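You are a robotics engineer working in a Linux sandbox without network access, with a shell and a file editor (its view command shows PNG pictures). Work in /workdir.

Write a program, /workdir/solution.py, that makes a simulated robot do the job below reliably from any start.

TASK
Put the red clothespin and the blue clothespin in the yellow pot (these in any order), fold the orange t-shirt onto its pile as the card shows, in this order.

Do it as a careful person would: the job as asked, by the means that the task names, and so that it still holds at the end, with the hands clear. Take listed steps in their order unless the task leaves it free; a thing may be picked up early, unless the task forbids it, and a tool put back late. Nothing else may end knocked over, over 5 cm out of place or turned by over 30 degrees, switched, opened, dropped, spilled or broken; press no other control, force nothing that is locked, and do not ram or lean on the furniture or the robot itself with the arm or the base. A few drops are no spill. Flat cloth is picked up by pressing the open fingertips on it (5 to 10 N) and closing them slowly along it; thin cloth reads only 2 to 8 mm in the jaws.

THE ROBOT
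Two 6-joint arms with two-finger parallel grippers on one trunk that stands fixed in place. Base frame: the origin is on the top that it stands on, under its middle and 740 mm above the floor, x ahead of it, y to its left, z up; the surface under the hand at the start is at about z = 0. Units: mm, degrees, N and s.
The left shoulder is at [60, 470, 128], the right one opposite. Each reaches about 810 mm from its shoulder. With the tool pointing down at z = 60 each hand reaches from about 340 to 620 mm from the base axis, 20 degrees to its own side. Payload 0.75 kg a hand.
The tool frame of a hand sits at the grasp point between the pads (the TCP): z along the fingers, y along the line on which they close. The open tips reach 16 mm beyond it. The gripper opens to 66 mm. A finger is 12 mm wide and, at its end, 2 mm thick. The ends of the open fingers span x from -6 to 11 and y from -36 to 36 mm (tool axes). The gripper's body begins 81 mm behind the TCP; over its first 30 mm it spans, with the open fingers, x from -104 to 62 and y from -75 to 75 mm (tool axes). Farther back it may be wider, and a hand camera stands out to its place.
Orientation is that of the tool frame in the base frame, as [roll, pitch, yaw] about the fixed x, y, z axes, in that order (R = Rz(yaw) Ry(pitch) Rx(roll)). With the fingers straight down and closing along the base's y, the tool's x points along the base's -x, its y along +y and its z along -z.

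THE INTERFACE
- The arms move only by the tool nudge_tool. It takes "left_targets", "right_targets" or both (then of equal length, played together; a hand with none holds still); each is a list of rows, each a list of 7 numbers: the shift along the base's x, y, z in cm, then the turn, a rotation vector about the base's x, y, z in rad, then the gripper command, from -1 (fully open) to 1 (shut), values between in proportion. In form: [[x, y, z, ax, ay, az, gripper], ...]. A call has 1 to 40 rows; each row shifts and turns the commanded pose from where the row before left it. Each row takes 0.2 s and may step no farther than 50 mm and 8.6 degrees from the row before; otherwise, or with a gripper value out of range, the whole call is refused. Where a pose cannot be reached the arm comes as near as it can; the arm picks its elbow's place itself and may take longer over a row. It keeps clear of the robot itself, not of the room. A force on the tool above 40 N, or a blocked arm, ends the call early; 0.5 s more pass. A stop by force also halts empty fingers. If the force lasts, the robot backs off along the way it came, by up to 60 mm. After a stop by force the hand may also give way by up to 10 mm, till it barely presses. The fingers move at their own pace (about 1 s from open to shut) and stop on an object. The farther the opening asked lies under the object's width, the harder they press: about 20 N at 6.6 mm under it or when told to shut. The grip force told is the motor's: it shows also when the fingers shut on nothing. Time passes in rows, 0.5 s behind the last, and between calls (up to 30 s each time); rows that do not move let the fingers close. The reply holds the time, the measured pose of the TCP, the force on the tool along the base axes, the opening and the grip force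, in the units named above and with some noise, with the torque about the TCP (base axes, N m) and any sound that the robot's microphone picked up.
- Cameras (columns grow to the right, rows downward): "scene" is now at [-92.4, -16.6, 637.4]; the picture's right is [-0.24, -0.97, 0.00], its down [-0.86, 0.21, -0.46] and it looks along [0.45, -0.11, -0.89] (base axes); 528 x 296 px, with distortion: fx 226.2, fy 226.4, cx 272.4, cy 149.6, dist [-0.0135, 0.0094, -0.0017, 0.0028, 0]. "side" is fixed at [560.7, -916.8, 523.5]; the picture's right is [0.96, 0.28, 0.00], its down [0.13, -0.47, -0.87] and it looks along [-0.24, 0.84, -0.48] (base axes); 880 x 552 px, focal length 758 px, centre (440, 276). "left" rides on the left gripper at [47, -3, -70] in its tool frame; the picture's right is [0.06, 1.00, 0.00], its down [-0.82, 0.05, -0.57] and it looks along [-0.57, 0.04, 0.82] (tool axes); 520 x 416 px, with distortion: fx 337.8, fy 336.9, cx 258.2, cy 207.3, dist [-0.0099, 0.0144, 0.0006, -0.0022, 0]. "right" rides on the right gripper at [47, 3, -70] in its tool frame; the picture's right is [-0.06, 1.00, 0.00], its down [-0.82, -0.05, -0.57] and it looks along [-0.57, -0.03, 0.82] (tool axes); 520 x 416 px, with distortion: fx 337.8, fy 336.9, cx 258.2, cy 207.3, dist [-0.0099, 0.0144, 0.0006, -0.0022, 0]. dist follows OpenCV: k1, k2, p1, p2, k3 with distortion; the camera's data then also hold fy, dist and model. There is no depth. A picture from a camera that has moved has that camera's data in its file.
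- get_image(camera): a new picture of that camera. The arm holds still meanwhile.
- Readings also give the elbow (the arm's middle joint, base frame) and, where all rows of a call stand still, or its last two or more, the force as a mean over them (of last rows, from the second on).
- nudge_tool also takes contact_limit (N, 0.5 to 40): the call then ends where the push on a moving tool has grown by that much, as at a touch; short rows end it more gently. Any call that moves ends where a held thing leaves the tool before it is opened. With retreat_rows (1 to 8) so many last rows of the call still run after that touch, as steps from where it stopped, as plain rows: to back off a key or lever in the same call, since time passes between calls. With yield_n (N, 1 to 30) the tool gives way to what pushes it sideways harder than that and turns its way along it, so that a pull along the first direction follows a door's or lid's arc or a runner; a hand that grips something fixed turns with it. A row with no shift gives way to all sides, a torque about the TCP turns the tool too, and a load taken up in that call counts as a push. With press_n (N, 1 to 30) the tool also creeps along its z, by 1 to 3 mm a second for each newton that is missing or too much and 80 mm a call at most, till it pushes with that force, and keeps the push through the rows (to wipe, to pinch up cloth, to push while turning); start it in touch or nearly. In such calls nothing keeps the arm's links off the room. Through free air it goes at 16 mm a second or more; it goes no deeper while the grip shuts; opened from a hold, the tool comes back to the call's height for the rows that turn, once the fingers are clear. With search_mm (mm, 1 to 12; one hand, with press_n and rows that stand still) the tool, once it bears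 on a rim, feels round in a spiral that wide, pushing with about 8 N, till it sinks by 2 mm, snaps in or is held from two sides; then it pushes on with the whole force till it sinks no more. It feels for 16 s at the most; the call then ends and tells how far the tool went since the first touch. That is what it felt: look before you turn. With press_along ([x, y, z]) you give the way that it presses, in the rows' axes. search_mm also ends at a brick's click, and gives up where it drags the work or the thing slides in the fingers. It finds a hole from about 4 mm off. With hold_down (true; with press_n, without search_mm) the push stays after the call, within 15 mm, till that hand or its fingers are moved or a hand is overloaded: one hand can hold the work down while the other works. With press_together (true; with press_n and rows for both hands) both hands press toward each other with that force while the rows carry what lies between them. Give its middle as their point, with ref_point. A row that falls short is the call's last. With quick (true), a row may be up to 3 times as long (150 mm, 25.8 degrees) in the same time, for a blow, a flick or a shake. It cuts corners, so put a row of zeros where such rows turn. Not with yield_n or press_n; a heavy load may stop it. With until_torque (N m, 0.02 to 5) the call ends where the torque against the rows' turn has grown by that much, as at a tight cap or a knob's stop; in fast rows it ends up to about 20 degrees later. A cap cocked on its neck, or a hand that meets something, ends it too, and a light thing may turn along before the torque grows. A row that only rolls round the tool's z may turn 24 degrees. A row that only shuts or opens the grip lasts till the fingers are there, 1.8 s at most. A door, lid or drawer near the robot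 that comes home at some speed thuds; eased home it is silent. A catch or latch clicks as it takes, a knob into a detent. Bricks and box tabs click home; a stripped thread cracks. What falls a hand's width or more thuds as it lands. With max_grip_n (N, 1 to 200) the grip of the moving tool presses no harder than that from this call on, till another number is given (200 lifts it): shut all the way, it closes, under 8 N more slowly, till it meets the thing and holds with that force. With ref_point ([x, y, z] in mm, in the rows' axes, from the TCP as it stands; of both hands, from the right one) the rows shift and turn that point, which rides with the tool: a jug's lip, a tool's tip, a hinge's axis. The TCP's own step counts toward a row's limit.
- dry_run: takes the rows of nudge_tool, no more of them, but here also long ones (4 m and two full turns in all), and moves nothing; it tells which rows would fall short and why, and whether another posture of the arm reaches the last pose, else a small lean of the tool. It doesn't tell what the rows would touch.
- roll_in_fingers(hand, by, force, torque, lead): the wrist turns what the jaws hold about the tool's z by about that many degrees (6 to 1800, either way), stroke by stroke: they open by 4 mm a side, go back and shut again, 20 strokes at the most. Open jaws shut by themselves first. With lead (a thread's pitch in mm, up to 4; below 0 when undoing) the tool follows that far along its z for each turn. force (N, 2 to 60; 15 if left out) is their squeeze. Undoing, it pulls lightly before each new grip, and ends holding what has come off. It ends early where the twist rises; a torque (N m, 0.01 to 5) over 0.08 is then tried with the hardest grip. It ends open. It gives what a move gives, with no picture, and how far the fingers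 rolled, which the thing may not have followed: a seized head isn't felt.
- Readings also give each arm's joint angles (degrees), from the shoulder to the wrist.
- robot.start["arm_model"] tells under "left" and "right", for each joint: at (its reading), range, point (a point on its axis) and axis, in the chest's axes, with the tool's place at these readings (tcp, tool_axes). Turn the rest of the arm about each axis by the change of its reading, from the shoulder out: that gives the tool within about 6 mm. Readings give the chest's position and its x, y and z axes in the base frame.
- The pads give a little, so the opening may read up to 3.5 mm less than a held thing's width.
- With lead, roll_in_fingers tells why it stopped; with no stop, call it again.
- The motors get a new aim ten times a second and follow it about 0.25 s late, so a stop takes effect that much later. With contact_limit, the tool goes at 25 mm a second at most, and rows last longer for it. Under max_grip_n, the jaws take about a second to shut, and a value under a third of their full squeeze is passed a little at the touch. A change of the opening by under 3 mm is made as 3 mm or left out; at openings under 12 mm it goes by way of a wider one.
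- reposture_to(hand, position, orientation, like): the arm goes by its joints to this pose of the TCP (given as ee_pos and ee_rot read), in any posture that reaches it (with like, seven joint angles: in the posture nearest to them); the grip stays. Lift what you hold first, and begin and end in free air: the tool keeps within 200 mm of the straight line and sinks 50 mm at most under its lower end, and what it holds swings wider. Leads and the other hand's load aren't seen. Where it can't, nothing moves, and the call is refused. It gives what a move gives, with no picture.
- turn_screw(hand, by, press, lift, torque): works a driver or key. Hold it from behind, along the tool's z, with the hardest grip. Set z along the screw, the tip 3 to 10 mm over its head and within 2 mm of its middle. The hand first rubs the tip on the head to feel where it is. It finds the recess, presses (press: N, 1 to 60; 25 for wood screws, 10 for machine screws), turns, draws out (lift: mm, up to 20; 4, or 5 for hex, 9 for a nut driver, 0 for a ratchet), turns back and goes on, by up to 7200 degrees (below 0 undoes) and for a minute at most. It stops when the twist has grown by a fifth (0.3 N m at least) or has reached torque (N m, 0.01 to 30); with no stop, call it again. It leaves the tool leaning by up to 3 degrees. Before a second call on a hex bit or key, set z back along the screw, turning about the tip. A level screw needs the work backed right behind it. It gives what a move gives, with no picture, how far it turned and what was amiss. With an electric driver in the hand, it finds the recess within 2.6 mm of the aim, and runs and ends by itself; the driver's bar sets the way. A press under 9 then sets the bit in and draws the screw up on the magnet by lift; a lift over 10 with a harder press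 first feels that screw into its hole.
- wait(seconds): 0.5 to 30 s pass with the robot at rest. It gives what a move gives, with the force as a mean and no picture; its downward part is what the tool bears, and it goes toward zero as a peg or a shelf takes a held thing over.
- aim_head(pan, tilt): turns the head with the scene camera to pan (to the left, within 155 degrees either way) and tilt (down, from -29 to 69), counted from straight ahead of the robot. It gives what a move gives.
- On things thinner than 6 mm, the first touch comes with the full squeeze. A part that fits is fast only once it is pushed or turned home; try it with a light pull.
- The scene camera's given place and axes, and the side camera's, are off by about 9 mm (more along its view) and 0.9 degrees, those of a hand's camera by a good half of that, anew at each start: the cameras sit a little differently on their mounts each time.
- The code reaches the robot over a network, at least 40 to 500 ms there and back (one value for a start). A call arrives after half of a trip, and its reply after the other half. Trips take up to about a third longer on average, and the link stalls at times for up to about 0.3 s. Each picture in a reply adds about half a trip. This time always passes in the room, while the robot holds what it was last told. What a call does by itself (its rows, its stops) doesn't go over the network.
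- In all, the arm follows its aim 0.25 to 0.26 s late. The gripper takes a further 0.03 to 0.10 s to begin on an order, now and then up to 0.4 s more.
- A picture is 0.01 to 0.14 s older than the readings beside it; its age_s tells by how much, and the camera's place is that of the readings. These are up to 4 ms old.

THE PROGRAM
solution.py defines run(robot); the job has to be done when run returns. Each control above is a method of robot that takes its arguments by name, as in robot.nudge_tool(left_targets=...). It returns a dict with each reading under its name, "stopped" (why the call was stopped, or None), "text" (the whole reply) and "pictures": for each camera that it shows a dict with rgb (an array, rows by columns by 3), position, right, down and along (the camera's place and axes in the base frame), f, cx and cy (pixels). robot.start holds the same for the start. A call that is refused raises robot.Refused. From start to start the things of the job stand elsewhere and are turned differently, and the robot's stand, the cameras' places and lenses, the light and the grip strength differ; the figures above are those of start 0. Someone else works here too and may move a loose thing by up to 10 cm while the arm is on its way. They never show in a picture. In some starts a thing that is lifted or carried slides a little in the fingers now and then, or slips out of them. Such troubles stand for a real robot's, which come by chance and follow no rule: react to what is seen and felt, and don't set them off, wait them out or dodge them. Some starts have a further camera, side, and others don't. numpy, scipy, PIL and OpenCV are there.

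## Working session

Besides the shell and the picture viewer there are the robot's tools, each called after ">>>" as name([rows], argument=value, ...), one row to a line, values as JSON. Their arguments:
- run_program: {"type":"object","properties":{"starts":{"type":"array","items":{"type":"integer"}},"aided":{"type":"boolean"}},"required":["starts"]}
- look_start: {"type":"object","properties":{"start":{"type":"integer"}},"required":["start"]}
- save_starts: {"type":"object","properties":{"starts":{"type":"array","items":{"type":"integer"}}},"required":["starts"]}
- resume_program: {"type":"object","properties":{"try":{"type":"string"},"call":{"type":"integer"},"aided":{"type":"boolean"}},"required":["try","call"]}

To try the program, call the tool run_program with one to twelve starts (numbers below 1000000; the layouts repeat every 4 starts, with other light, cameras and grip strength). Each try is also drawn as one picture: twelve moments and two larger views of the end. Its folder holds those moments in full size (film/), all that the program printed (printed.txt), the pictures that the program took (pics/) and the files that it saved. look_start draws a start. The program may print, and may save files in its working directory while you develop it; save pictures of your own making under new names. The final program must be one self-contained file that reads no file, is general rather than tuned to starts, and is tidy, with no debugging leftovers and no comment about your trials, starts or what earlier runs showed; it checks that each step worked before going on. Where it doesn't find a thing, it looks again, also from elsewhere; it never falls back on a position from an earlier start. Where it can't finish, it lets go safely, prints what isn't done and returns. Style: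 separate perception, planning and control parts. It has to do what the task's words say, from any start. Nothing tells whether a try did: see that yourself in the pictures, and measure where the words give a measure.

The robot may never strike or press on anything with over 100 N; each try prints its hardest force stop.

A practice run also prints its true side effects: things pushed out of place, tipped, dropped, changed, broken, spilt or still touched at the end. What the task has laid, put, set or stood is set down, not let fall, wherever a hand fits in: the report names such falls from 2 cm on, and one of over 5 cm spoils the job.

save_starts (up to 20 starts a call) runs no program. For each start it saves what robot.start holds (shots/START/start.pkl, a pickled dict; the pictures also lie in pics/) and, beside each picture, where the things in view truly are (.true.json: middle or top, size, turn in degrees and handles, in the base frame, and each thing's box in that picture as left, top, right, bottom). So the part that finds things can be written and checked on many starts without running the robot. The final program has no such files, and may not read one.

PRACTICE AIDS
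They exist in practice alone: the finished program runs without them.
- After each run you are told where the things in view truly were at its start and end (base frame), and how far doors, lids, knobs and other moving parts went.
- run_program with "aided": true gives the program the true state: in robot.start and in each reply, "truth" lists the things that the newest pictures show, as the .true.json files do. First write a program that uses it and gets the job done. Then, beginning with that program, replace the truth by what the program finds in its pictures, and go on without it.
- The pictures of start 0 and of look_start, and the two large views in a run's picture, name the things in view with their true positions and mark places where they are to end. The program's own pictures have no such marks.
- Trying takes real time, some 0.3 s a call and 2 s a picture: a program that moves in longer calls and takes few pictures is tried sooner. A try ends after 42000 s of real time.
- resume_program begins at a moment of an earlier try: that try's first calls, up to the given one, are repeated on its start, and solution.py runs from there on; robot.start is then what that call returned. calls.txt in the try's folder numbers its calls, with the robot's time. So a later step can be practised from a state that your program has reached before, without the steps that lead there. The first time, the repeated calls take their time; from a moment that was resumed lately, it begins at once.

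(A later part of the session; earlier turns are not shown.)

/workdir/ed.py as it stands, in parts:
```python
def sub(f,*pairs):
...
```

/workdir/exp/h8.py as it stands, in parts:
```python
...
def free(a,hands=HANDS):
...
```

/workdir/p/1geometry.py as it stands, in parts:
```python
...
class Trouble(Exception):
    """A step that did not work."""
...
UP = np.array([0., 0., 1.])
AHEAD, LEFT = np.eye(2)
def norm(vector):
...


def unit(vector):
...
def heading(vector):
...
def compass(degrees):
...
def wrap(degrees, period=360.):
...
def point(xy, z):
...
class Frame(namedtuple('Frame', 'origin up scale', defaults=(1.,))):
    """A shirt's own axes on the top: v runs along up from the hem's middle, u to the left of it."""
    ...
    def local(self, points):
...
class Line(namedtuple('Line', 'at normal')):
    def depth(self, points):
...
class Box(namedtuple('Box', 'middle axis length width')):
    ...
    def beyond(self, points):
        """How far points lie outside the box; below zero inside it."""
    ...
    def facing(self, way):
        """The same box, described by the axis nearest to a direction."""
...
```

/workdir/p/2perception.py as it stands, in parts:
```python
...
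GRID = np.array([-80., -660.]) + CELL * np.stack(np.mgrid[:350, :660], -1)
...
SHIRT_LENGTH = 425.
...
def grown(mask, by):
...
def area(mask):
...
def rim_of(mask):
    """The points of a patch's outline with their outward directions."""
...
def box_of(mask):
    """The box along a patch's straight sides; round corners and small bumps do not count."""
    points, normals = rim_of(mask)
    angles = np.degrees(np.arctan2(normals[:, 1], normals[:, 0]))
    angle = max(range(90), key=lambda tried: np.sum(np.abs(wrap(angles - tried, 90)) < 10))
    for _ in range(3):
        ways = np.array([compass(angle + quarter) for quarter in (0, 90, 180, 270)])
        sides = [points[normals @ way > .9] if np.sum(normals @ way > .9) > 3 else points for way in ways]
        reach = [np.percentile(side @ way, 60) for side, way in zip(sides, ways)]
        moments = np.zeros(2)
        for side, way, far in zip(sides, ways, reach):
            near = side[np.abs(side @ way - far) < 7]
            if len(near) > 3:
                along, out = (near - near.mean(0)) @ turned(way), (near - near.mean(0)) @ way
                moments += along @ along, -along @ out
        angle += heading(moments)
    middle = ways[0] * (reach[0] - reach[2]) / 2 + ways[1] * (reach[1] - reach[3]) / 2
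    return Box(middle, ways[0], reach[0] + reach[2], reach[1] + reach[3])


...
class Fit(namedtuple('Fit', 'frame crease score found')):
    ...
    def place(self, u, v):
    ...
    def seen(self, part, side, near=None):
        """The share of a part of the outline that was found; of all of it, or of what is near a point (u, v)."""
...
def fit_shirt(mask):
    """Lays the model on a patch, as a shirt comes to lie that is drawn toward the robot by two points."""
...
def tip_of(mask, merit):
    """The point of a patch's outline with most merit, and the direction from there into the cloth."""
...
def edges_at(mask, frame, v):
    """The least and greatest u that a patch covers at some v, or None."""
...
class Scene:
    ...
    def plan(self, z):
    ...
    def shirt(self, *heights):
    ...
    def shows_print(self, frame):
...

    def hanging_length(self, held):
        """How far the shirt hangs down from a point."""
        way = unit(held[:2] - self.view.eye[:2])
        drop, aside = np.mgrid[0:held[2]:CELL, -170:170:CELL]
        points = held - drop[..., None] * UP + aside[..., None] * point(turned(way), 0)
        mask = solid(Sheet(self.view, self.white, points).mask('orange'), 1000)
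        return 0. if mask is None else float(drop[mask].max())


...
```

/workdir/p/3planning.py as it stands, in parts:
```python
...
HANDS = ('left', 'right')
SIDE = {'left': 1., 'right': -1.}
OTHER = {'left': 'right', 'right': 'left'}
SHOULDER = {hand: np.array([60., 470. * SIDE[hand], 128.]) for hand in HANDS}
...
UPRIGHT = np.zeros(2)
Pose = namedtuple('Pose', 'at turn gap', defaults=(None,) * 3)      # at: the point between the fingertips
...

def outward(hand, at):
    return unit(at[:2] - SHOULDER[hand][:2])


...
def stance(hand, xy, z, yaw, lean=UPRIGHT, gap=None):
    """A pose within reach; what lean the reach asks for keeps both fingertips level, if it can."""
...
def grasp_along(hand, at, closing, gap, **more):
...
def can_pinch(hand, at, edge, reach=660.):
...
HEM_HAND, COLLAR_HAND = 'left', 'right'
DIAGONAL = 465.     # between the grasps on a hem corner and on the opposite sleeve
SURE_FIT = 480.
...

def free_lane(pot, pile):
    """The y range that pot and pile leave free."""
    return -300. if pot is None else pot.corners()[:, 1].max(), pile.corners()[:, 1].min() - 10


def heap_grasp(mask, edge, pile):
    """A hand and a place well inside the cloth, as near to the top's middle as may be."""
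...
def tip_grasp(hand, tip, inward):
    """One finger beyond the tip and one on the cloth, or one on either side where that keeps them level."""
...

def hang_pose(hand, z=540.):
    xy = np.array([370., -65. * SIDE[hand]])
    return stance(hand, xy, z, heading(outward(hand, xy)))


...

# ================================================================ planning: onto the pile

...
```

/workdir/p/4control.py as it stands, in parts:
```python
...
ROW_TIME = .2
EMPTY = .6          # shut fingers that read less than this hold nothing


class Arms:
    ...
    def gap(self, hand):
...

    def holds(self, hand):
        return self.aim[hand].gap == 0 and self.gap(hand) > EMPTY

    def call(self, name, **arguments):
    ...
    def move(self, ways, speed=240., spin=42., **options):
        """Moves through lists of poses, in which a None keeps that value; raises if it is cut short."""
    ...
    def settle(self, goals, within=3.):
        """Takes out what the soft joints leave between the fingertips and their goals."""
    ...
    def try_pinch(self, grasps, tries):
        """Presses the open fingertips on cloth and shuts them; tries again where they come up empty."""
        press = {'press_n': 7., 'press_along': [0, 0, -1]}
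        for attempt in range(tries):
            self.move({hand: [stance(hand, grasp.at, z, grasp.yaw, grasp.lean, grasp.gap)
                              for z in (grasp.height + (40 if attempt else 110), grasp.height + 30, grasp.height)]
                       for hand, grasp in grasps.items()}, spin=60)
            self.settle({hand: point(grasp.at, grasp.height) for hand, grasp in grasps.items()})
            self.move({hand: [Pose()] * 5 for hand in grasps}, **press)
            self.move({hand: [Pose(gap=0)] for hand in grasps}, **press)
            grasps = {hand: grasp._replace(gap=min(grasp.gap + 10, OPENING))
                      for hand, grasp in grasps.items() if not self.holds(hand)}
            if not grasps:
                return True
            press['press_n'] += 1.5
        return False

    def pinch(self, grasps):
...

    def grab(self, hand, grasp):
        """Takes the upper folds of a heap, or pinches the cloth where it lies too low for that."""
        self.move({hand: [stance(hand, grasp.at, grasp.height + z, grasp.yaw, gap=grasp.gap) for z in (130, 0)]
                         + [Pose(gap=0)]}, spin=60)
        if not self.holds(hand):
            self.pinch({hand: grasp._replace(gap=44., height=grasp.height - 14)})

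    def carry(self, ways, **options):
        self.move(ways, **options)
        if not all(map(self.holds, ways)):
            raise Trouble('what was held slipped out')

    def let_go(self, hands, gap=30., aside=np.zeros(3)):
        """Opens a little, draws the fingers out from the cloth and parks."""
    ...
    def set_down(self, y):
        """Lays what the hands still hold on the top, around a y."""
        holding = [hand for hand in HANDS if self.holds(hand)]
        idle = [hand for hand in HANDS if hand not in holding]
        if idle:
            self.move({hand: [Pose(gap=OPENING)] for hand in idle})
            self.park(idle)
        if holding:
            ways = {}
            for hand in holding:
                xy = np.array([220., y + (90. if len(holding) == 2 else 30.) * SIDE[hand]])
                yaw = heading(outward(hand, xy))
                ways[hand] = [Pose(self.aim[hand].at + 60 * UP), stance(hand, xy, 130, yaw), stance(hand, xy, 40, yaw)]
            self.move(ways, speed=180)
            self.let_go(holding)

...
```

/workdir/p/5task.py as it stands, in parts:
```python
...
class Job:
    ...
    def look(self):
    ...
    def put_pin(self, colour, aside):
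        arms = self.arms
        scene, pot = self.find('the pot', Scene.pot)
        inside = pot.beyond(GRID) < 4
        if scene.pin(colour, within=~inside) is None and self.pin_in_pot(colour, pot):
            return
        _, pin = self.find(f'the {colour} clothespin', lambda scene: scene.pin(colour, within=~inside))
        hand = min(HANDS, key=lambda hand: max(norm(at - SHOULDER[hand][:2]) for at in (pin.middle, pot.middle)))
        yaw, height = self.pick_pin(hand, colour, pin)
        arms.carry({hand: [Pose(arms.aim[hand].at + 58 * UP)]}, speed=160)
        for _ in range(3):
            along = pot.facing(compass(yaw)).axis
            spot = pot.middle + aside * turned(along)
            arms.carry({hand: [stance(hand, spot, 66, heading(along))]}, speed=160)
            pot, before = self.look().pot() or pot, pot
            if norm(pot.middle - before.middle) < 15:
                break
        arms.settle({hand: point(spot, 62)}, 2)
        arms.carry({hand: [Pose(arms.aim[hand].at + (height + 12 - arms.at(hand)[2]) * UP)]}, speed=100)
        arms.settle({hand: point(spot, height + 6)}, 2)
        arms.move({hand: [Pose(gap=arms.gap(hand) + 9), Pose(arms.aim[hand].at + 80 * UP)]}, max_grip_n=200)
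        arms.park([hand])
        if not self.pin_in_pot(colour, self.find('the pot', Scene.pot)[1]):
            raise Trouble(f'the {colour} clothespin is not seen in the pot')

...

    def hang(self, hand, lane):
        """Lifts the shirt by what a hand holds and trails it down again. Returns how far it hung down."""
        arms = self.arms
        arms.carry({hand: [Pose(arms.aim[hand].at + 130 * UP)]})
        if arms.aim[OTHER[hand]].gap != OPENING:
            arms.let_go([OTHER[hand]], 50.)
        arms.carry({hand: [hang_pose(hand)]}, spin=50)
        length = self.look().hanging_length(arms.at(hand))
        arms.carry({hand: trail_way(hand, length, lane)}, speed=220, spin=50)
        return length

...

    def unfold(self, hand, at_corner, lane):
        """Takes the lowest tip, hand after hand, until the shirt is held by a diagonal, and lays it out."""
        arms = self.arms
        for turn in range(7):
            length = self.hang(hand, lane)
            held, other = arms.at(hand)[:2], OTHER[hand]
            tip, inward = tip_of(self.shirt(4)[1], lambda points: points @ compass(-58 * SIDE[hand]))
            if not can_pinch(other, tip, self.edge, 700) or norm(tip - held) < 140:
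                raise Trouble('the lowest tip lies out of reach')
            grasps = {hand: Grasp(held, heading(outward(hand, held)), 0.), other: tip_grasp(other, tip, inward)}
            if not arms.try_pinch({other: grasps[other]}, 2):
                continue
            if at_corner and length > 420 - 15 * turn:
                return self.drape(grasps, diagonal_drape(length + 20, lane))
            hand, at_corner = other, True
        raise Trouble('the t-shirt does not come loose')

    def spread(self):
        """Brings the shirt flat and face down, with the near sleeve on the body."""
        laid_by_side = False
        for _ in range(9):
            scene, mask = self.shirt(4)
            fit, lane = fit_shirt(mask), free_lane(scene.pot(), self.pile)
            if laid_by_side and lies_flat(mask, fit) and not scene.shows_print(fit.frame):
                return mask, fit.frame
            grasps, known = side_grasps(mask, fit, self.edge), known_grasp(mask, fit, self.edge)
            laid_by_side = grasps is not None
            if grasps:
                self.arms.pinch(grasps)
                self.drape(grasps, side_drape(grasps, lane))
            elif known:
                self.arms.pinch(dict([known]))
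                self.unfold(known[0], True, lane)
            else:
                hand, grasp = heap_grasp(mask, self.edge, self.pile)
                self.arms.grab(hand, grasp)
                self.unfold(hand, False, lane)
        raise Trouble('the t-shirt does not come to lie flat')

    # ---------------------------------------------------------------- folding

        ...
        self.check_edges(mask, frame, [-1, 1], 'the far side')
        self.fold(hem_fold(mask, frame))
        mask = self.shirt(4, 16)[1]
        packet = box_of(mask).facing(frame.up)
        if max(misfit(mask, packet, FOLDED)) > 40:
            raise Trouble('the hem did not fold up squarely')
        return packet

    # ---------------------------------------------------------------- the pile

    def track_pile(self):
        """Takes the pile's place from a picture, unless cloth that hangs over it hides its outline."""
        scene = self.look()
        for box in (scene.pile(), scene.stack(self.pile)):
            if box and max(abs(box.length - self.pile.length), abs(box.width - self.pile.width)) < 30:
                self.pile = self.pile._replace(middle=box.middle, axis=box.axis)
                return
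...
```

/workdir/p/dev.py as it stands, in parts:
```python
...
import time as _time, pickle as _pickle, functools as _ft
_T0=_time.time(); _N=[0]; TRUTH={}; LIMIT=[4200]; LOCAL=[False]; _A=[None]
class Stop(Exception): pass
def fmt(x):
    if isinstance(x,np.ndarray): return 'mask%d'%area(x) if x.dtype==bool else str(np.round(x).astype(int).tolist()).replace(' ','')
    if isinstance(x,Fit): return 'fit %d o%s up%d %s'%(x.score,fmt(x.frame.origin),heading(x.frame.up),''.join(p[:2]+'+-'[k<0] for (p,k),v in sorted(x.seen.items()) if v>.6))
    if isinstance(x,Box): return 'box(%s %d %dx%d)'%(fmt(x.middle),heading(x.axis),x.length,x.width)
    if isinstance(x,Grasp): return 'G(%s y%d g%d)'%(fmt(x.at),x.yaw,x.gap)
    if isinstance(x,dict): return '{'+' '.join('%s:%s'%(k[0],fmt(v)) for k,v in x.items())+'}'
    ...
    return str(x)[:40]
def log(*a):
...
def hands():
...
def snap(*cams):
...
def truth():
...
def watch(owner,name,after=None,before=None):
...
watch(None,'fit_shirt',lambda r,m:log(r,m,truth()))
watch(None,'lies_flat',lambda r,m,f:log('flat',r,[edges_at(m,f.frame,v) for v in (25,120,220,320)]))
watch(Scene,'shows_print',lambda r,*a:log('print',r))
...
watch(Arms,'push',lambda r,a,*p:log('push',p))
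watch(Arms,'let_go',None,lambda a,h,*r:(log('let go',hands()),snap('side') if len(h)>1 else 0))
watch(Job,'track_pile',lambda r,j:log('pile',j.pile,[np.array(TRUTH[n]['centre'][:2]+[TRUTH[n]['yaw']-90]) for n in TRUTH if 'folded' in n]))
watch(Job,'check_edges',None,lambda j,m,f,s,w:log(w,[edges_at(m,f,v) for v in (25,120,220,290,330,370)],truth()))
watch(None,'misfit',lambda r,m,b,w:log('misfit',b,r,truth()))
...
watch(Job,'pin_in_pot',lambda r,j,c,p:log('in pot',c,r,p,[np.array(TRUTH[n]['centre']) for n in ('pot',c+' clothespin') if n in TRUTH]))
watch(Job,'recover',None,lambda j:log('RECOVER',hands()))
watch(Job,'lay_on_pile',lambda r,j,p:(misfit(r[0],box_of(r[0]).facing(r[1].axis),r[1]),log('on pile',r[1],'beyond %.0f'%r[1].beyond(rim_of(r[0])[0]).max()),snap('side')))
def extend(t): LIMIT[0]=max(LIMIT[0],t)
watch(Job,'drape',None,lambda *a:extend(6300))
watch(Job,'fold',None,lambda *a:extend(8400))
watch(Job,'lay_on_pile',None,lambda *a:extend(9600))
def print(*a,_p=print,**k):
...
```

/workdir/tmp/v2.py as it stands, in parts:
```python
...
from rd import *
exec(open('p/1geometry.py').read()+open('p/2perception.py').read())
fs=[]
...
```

```bash
cd /workdir; python3 - <<'E'
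from ed import *
# ---------------- perception
sub('p/2perception.py',("""    def hanging_length(self, held):""","""    def wrinkles(self, frame):
        \"\"\"How dark, in percent, the darkest streaks on the shirt's back are.\"\"\"
        u, v = np.moveaxis(frame.local(GRID), -1, 0)
        cloth = grown(self.plan(4).mask('orange'), -6).astype(np.float32)
        light = np.log(self.plan(4).value + .02) * cloth
        fine, coarse = (cv2.GaussianBlur(light, (0, 0), size) / (cv2.GaussianBlur(cloth, (0, 0), size) + 1e-4)
                        for size in (2., 9.))
        back = (cloth > 0) & (u > -95) & (u < 130) & (v > 40) & (v < 350)
        return 100 * np.percentile((coarse - fine)[back], 99) if back.any() else 100.

    def hanging_length(self, held):"""))
# ---------------- planning
sub('p/3planning.py',("""def outward(hand, at):""","""def yaw_of(turn):
    return heading(turn[:, 1]) - 90


def outward(hand, at):"""))
between('p/3planning.py',"DIAGONAL = 465.","def free_lane(","""DIAGONAL = 460.     # between the grasps on a hem corner and on the opposite sleeve
SLACK_SPAN = 345.
STRETCH = .021      # share of its length by which the cloth gives for each newton
HEAP_AREA = 46000.
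SURE_FIT = 480.

# How the shirt is held by two hands: their distance, how far it hangs down from them, the y of the
# hem hand, and for each hand the x at which it lets go and how much higher it goes than the other.
Drape = namedtuple('Drape', 'span depth hem_y ends lifts')


""")
between('p/3planning.py',"def hang_pose(","# ================================================================ planning: onto the pile",'''def stray_grasp(mask, edge):
    """For cloth of unknown shape: a hand and the tip that lies farthest ahead, most often a hem corner."""
    for hand in HANDS:
        tip, inward = tip_of(mask, lambda points: points[:, 0] - [1e3 * (not can_pinch(hand, at, edge, 690)) for at in points])
        if can_pinch(hand, tip, edge, 690):
            return hand, tip_grasp(hand, tip, inward)
    raise Trouble('the t-shirt lies out of reach')


def hang_pose(hand, z=540.):
    xy = np.array([370., -65. * SIDE[hand]])
    return stance(hand, xy, z, heading(outward(hand, xy)))


def trail_way(hand, length, lane, to_the_end):
    """Lays the hanging shirt down so that its lowest tip ends alone, where the other hand reaches it."""
    top = np.clip(length + 15, 220, 540)
    xy = np.array([165., np.clip(190. * SIDE[hand], lane[0] + 80, lane[1] - 80)])
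    heights = [max(top - 250, 60)] + [45] * to_the_end
    return [hang_pose(hand, top)] + [stance(hand, xy, z, heading(outward(hand, xy))) for z in heights]


def sleeve_grasp(fit, side):
    """On a sleeve's upper edge, a little beyond the shoulder seam; None unless that lies flat and free."""
    uv = 182 * side, 350
    at, overlap = fit.place(*uv), fit.overlap(*uv)
    if fit.score < SURE_FIT or fit.seen('sleeve', side) < .6 or overlap > -5 or fit.crease.depth(at) < 70:
        return None
    out = fit.way(*uv, (.55 * side, .84))
    if overlap > -40:
        return grasp_along(COLLAR_HAND, at + 6 * out, out, 34.)
    far = norm(at - SHOULDER[COLLAR_HAND][:2]) > 575
    return grasp_along(COLLAR_HAND, at, out if far else fit.way(*uv, (.94 * side, .34)), 44.)


def hem_grasp(mask, fit, side):
    """On a hem corner that lies flat and free, or is drawn out to a tip at the crease; else None."""
    uv = 156 * side, 0
    corner = fit.place(*uv)
    flat = fit.crease.depth(corner) > 70
    out, within = (fit.way(*uv, (.7 * side, -.7)), 45) if flat else (unit(corner - fit.place(0, 200)), 100)
    tip, inward = tip_of(mask, lambda points: points @ out - 1e3 * (np.linalg.norm(points - corner, axis=1) > within))
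    if fit.score < SURE_FIT or norm(tip - corner) > within or flat and fit.overlap(143 * side, 16) > -15:
        return None
    if flat and norm(tip - SHOULDER[HEM_HAND][:2]) < 600:
        return grasp_along(HEM_HAND, tip + fit.way(*uv, (-11 * side, 14)), fit.way(*uv, (1, 0)), 44.)
    return tip_grasp(HEM_HAND, tip, inward)


def side_grasps(mask, fit, edge):
    """A hem corner and the sleeve of the same side, if the hands that are to hold them reach them."""
    for side in (1, -1):
        grasps = {HEM_HAND: hem_grasp(mask, fit, side), COLLAR_HAND: sleeve_grasp(fit, side)}
        if all(grasp and can_pinch(hand, grasp.at, edge) for hand, grasp in grasps.items()):
            line = grasps[COLLAR_HAND].at - grasps[HEM_HAND].at
            if 280 < norm(line) < 400 and abs(wrap(heading(line) + 90)) < 75:
                return grasps
    return None


def corner_grasp(mask, fit, edge):
    """A sleeve for the collar hand or a hem corner for the hem hand; the shirt then hangs by a diagonal."""
    sides = sorted((1, -1), key=lambda side: -fit.place(156 * side, 0)[0])
    options = [(COLLAR_HAND, sleeve_grasp(fit, side)) for side in sides]
    options += [(HEM_HAND, hem_grasp(mask, fit, side)) for side in sides]
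    return next(((hand, grasp) for hand, grasp in options if grasp and can_pinch(hand, grasp.at, edge, 685)), None)


def diagonal_drape(span, lane):
    hem_y = min(max(DIAGONAL / 2, lane[0] + 35 + DIAGONAL), lane[1] - 20) - (DIAGONAL - span) / 2
    return Drape(span, 320., hem_y, dict.fromkeys(HANDS, 135.), dict.fromkeys(HANDS, 0.))


def side_drape(grasps, lane):
    span = np.clip(norm(grasps[HEM_HAND].at - grasps[COLLAR_HAND].at) + 10, 342, 356)
    hem_y = min(max(200., lane[0] + 12 + SHIRT_LENGTH), lane[1] - 15) - 14
    return Drape(span, 405., hem_y, {HEM_HAND: 98., COLLAR_HAND: 68.}, {HEM_HAND: 0., COLLAR_HAND: 50.})


def drape_y(hand, drape):
    return drape.hem_y - drape.span * (hand != HEM_HAND)


def hanging_pose(hand, yaw, drape, edge):
    return stance(hand, (edge + 45, drape_y(hand, drape)), drape.depth + drape.lifts[hand] / 2, yaw)


def raising_ways(held, drape, edge):
    """Lifts the shirt by both hands and hangs it beyond the top's edge."""
    line = (held[HEM_HAND].at - held[COLLAR_HAND].at)[:2]
    swing = wrap(90 - heading(line))
    middle = ((held[HEM_HAND].at + held[COLLAR_HAND].at)[:2] / 2 + (edge - 110, drape.hem_y - drape.span / 2)) / 2
    ways = {}
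    for hand, (at, turn, _) in held.items():
        yaw = yaw_of(turn)
        between = middle + compass(heading(line) + .7 * swing) * SIDE[hand] * min(norm(line), drape.span) / 2
        hanging = hanging_pose(hand, yaw + swing, drape, edge)
        ways[hand] = [stance(hand, at, max(at[2], 60), yaw), stance(hand, between, .55 * drape.depth, yaw + .7 * swing),
                      stance(hand, hanging.at - (105, 5 * SIDE[hand], 0), hanging.at[2], yaw + swing), hanging]
    return ways


def laying_ways(held, drape, edge):
    """Draws the hanging shirt back over the top's edge, which smooths it."""
    ways = {}
    for hand, pose in held.items():
        y, lift, low = drape_y(hand, drape), drape.lifts[hand], .53 * drape.depth
        ways[hand] = [stance(hand, (x, y - inward * SIDE[hand]), z, yaw_of(pose.turn)) for x, inward, z in (
            (edge + 50, 0, low + lift), (edge - 60 - .6 * lift, 0, .46 * low + .9 * lift),
            (edge - 200 - .8 * lift, 0, 44 + .4 * lift), (drape.ends[hand], 4, 16))]
    return ways


def lies_flat(fit, held):
    """Spread out, with the hem on the hem hand's side and both hands on the near edge."""
    hem, sleeve = (fit.frame.local(held[hand].at[:2]) for hand in (HEM_HAND, COLLAR_HAND))
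    parts = fit.seen('hem', 1, (156, 0)), fit.seen('side', 1), fit.seen('sleeve', 1), fit.seen('shoulder', 1)
    return (abs(wrap(heading(fit.frame.up) + 90)) < 12 and min(parts) > .75 and abs(fit.frame.scale - 1.02) < .055
            and -165 < hem[0] < -105 and -10 < hem[1] < 50 and -205 < sleeve[0] < -120 and 315 < sleeve[1] < 385)


# ================================================================ planning: folding

HEM_HALF, CHEST_HALF = 82., 89.     # half widths of the folded shirt; the hem, which ends beneath, is the narrower
FOLDED = Box(np.zeros(2), AHEAD, 217., 178.)
STRIP_ROWS = np.arange(50., 331., 20.)

Fold = namedtuple('Fold', 'ends height leans backward')     # leans: each hand's own; backward: added on the way


def half_width(v):
    return np.interp(v, (20, 350), (HEM_HALF, CHEST_HALF))


def strip_misses(mask, frame):
    """By how much, along u, the near and the far edge miss the fold lines, in each row."""
    rows = [edges_at(mask, frame, v) for v in STRIP_ROWS]
    if None in rows:
        raise Trouble('the t-shirt is no longer where it was laid')
    return np.array(rows).T - np.outer((-1, 1), half_width(STRIP_ROWS))


def aligned(frame, misses):
    slope, offset = np.polyfit(STRIP_ROWS, misses, 1)
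    return Frame(frame.place(offset, 0), unit(frame.way(slope, 1)), frame.scale)


def side_fold(frame, held, side):
    """Takes the held edge to its mirror image across that side's fold line."""
    ends = {}
    for hand, pose in held.items():
        u, v = frame.local(pose.at[:2])
        ends[hand] = frame.place(2 * side * (half_width(v) + 2) - u, v)
    return Fold(ends, 17., dict.fromkeys(HANDS, UPRIGHT), 30.)


def hem_fold(mask, frame):
    """Each hand takes one folded edge by the hem, with all its layers; returns the grasps and the fold."""
    near, far = edges_at(mask, frame, 25)
    grasps, ends = {}, {}
    for hand, edge, out in ((HEM_HAND, near, -1), (COLLAR_HAND, far, 1)):
        grasps[hand] = grasp_along(hand, frame.place(edge - 12 * out, 22), frame.across, 50.,
                                   lean=-8 * out * frame.across, height=22.)
        ends[hand] = frame.place(out * ((far - near) / 2 - 9), 325)
    return grasps, Fold(ends, 34., {hand: grasp.lean for hand, grasp in grasps.items()}, 0.)


def fold_ways(held, fold):
    """Half an ellipse from each hand to its end, the hand leaning back from what it lays down."""
    ways = {}
    for hand, (at, turn, _) in held.items():
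        travel = fold.ends[hand] - at[:2]
        ways[hand] = [stance(hand, at[:2] + travel * (1 - math.cos(math.pi * part)) / 2,
                             12 + (fold.height - 12) * part + .39 * norm(travel) * math.sin(math.pi * part),
                             yaw_of(turn), fold.leans[hand] - unit(travel) * fold.backward * part)
                      for part in np.arange(1, 7) / 6]
    return ways


def misfit(mask, box, wanted):
    """By how much a patch's box differs from a size, and how far the patch sticks out of its box."""
    return (max(abs(box.length - wanted.length), abs(box.width - wanted.width)),
            float(box.beyond(rim_of(mask)[0]).max()))


''')
# ---------------- control
sub('p/4control.py',("EMPTY = .6          # shut fingers that read less than this hold nothing\n","EMPTY, FIRM = .1, 1.3       # what shut fingers read with nothing in them, and at least with a good hold on cloth\n"),
("""    def holds(self, hand):
        return self.aim[hand].gap == 0 and self.gap(hand) > EMPTY
""","""    def holds(self, hand, least=EMPTY):
        return self.aim[hand].gap == 0 and self.gap(hand) > least

    def held(self):
        return {hand: self.aim[hand]._replace(at=self.at(hand)) for hand in HANDS}

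    def pull(self):
        \"\"\"How hard the hands are drawn toward each other, with the joints' friction.\"\"\"
        return (self.reading['right_ft_force'][1] - self.reading['left_ft_force'][1]) / 2
"""),
("for hand, grasp in grasps.items() if not self.holds(hand)}","for hand, grasp in grasps.items() if not self.holds(hand, FIRM)}"),
("""            self.move({hand: [Pose()] * 5 for hand in grasps}, **press)
""","""            for _ in range(3):
                self.move({hand: [Pose()] * 5 for hand in grasps}, **press)
                if all(self.at(hand)[2] < grasp.height - 10 for hand, grasp in grasps.items()):
                    break
"""))
between('p/4control.py',"    def grab(self","    def carry(self",'''    def grab(self, hand, grasp):
        """Takes the upper folds of a heap; tells whether it got any."""
        self.move({hand: [stance(hand, grasp.at, grasp.height + z, grasp.yaw, gap=grasp.gap) for z in (130, 0)]
                         + [Pose(gap=0)]}, spin=60)
        return self.holds(hand, FIRM)

''')
sub('p/4control.py',("holding = [hand for hand in HANDS if self.holds(hand)]","holding = [hand for hand in HANDS if self.aim[hand].gap == 0]"))
# ---------------- task
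between('p/5task.py',"    def hang(self, hand, lane):","    # ---------------------------------------------------------------- the pile",'''    def unfold(self, hand, at_corner, lane):
        """Takes the lowest tip, hand after hand, until the shirt is held by a diagonal, and lays it out."""
        arms = self.arms
        for turn in range(6):
            arms.carry({hand: [Pose(arms.aim[hand].at + 100 * UP), hang_pose(hand)]}, spin=50)
            length = self.look().hanging_length(arms.at(hand))
            ready = at_corner and length > 430 - 10 * turn
            arms.carry({hand: trail_way(hand, length, lane, not ready)}, speed=220, spin=50)
            held, other = arms.at(hand)[:2], OTHER[hand]
            if not ready:
                arms.let_go([hand], 50.)
            tip, inward = tip_of(self.shirt(4)[1], lambda points: points @ compass(-58 * SIDE[hand]))
            if not can_pinch(other, tip, self.edge, 700) or ready and norm(tip - held) < 190:
                raise Trouble('the lowest tip lies out of reach')
            arms.pinch({other: tip_grasp(other, tip, inward)})
            if ready:
                return self.lay_by_diagonal(lane)
            hand, at_corner = other, True
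        raise Trouble('the t-shirt does not come loose')

    def lay_by_diagonal(self, lane):
        """Draws the hands apart, eases off by what the cloth is stretched, and lays it down."""
        arms = self.arms
        arms.carry(raising_ways(arms.held(), diagonal_drape(SLACK_SPAN, lane), self.edge), speed=220)
        slack, drape = arms.pull(), diagonal_drape(DIAGONAL, lane)
        arms.carry({hand: [hanging_pose(hand, yaw_of(arms.aim[hand].turn), drape, self.edge)] for hand in HANDS})
        drape = diagonal_drape(DIAGONAL / (1 + STRETCH * max(arms.pull() - slack - 1, 0)), lane)
        arms.carry(laying_ways(arms.held(), drape, self.edge), speed=190)
        arms.let_go(HANDS)

    def lay_by_side(self, grasps, lane):
        """Turns the shirt over like a page and draws it flat; the hands keep their hold."""
        arms, drape = self.arms, side_drape(grasps, lane)
        arms.pinch(grasps)
        arms.carry(raising_ways(arms.held(), drape, self.edge), speed=220)
        arms.carry(laying_ways(arms.held(), drape, self.edge), speed=190)

    def take_up(self, mask, fit, lane):
        """Lifts the shirt by the best place that offers, and lays it out anew."""
        arms = self.arms
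        if area(mask) < HEAP_AREA:
            hand, grasp = heap_grasp(mask, self.edge, self.pile)
            if arms.grab(hand, grasp):
                return self.unfold(hand, False, lane)
            arms.let_go([hand])
        hand, grasp = corner_grasp(mask, fit, self.edge) or stray_grasp(mask, self.edge)
        arms.pinch({hand: grasp})
        self.unfold(hand, True, lane)

    def spread(self):
        """Brings the shirt flat and face down; returns its frame while the hands still hold its near edge."""
        laid = 0
        for _ in range(12):
            scene, mask = self.shirt(4)
            fit, lane = fit_shirt(mask), free_lane(scene.pot(), self.pile)
            grasps = side_grasps(mask, fit, self.edge)
            if grasps is None:
                self.take_up(mask, fit, lane)
                continue
            self.lay_by_side(grasps, lane)
            laid += 1
            scene, mask = self.shirt(4)
            fit = fit_shirt(mask)
            if (lies_flat(fit, self.arms.held()) and not scene.shows_print(fit.frame)
                    and scene.wrinkles(fit.frame) < 4 + laid):
                return fit.frame
            self.arms.let_go(HANDS)
        raise Trouble('the t-shirt does not come to lie flat')

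    # ---------------------------------------------------------------- folding

    def fold(self, fold):
        """Carries what the hands hold over to the fold's ends and lets go; returns the shirt's patch."""
        arms = self.arms
        way = unit(fold.ends[HEM_HAND] - arms.at(HEM_HAND)[:2])
        arms.carry(fold_ways(arms.held(), fold), speed=140)
        arms.settle({hand: point(end, fold.height) for hand, end in fold.ends.items()}, 4)
        arms.let_go(HANDS, 16., point(18 * way, 14))
        return self.shirt(2, 12)[1]

    def fold_up(self):
        """Spreads and folds the shirt; returns its box, whose axis points to the collar."""
        arms = self.arms
        frame = self.spread()
        mask = self.fold(side_fold(frame, arms.held(), -1))
        fit = fit_shirt(mask)
        grasps = side_grasps(mask, fit, self.edge)
        if grasps is None or fit.frame.up @ frame.up < .97 or np.abs(strip_misses(mask, fit.frame)[0]).max() > 25:
            raise Trouble('the near side did not fold in')
        arms.pinch(grasps)
        frame = aligned(fit.frame, strip_misses(self.shirt(2, 12)[1], fit.frame)[0])
        mask = self.fold(side_fold(frame, arms.held(), 1))
        frame = aligned(frame, strip_misses(mask, frame).mean(0))
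        if np.abs(strip_misses(mask, frame)).max() > 25:
            raise Trouble('the far side did not fold in')
        grasps, fold = hem_fold(mask, frame)
        arms.pinch(grasps)
        mask = self.fold(fold)
        packet = box_of(mask).facing(frame.up)
        if max(misfit(mask, packet, FOLDED)) > 45:
            raise Trouble('the hem did not fold up squarely')
        return packet

''')
sub('p/5task.py',("""            pot, before = self.look().pot() or pot, pot
            if norm(pot.middle - before.middle) < 15:
                break
""","""            seen = self.look().pot()
            if seen is None or abs(seen.length * seen.width / (pot.length * pot.width) - 1) > .2:
                break
            if norm(seen.middle - pot.middle) < 15:
                break
            pot = seen
"""))
# ---------------- dev
sub('p/dev.py',("""'fit %d o%s up%d %s'%(x.score,fmt(x.frame.origin),heading(x.frame.up),''.join(p[:2]+'+-'[k<0] for (p,k),v in sorted(x.seen.items()) if v>.6))""",
"""'fit %d o%s up%d s%.3f'%(x.score,fmt(x.frame.origin),heading(x.frame.up),x.frame.scale)"""),
("log('flat',r,[edges_at(m,f.frame,v) for v in (25,120,220,320)]))","log('flat',r,[f.frame.local(p.at[:2]) for p in m.values()],'%.1f %.1f %.1f %.1f'%(f.seen('hem',1,(156,0)),f.seen('side',1),f.seen('sleeve',1),f.seen('shoulder',1))))"),
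("watch(None,'lies_flat',lambda r,m,f:","watch(Scene,'wrinkles',lambda r,*a:log('wrinkles %.1f'%r))\nwatch(Arms,'pull',lambda r,*a:log('pull %.1f'%r))\nwatch(Arms,'carry',lambda r,a,w,**k:snap('side') if len(w)>1 else 0)\nwatch(None,'lies_flat',lambda r,f,m:"),
("watch(Job,'check_edges',None,lambda j,m,f,s,w:log(w,[edges_at(m,f,v) for v in (25,120,220,290,330,370)],truth()))","watch(None,'strip_misses',lambda r,m,f:log('strip',r[:,[0,4,7,10,14]],f.origin,heading(f.up),truth()))"),
("(log('let go',hands()),snap('side') if len(h)>1 else 0))","log('let go',hands()))\nwatch(Job,'fold',lambda r,*a:snap('side'))"),
("extend(6300)","extend(7200)"),("extend(8400)","extend(9000)"),("extend(9600)","extend(10200)"),("watch(Job,'drape',","watch(Job,'lay_by_side',"),("LIMIT=[4200]","LIMIT=[5400]"),
("lambda j:log('RECOVER',hands()))","lambda j:(log('RECOVER',hands()),LIMIT.__setitem__(0,min(LIMIT[0],7200))))"))
E
cat >> dv.py <<'E'
def choose(m,F,s):
    g=side_grasps(m,F,s.edge-10)
    if g: return 'side',g
    if area(m)<HEAP_AREA: return 'heap',{}
    g=corner_grasp(m,F,s.edge-10)
    if g: return 'corner',dict([g])
    return 'stray',dict([stray_grasp(m,s.edge-10)])
E
./mkp.sh p/dev.py; K=2.6 COLS=7 PER=42 ./py fits.py 021 d
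```

```text
41 0.13772249221801758
```

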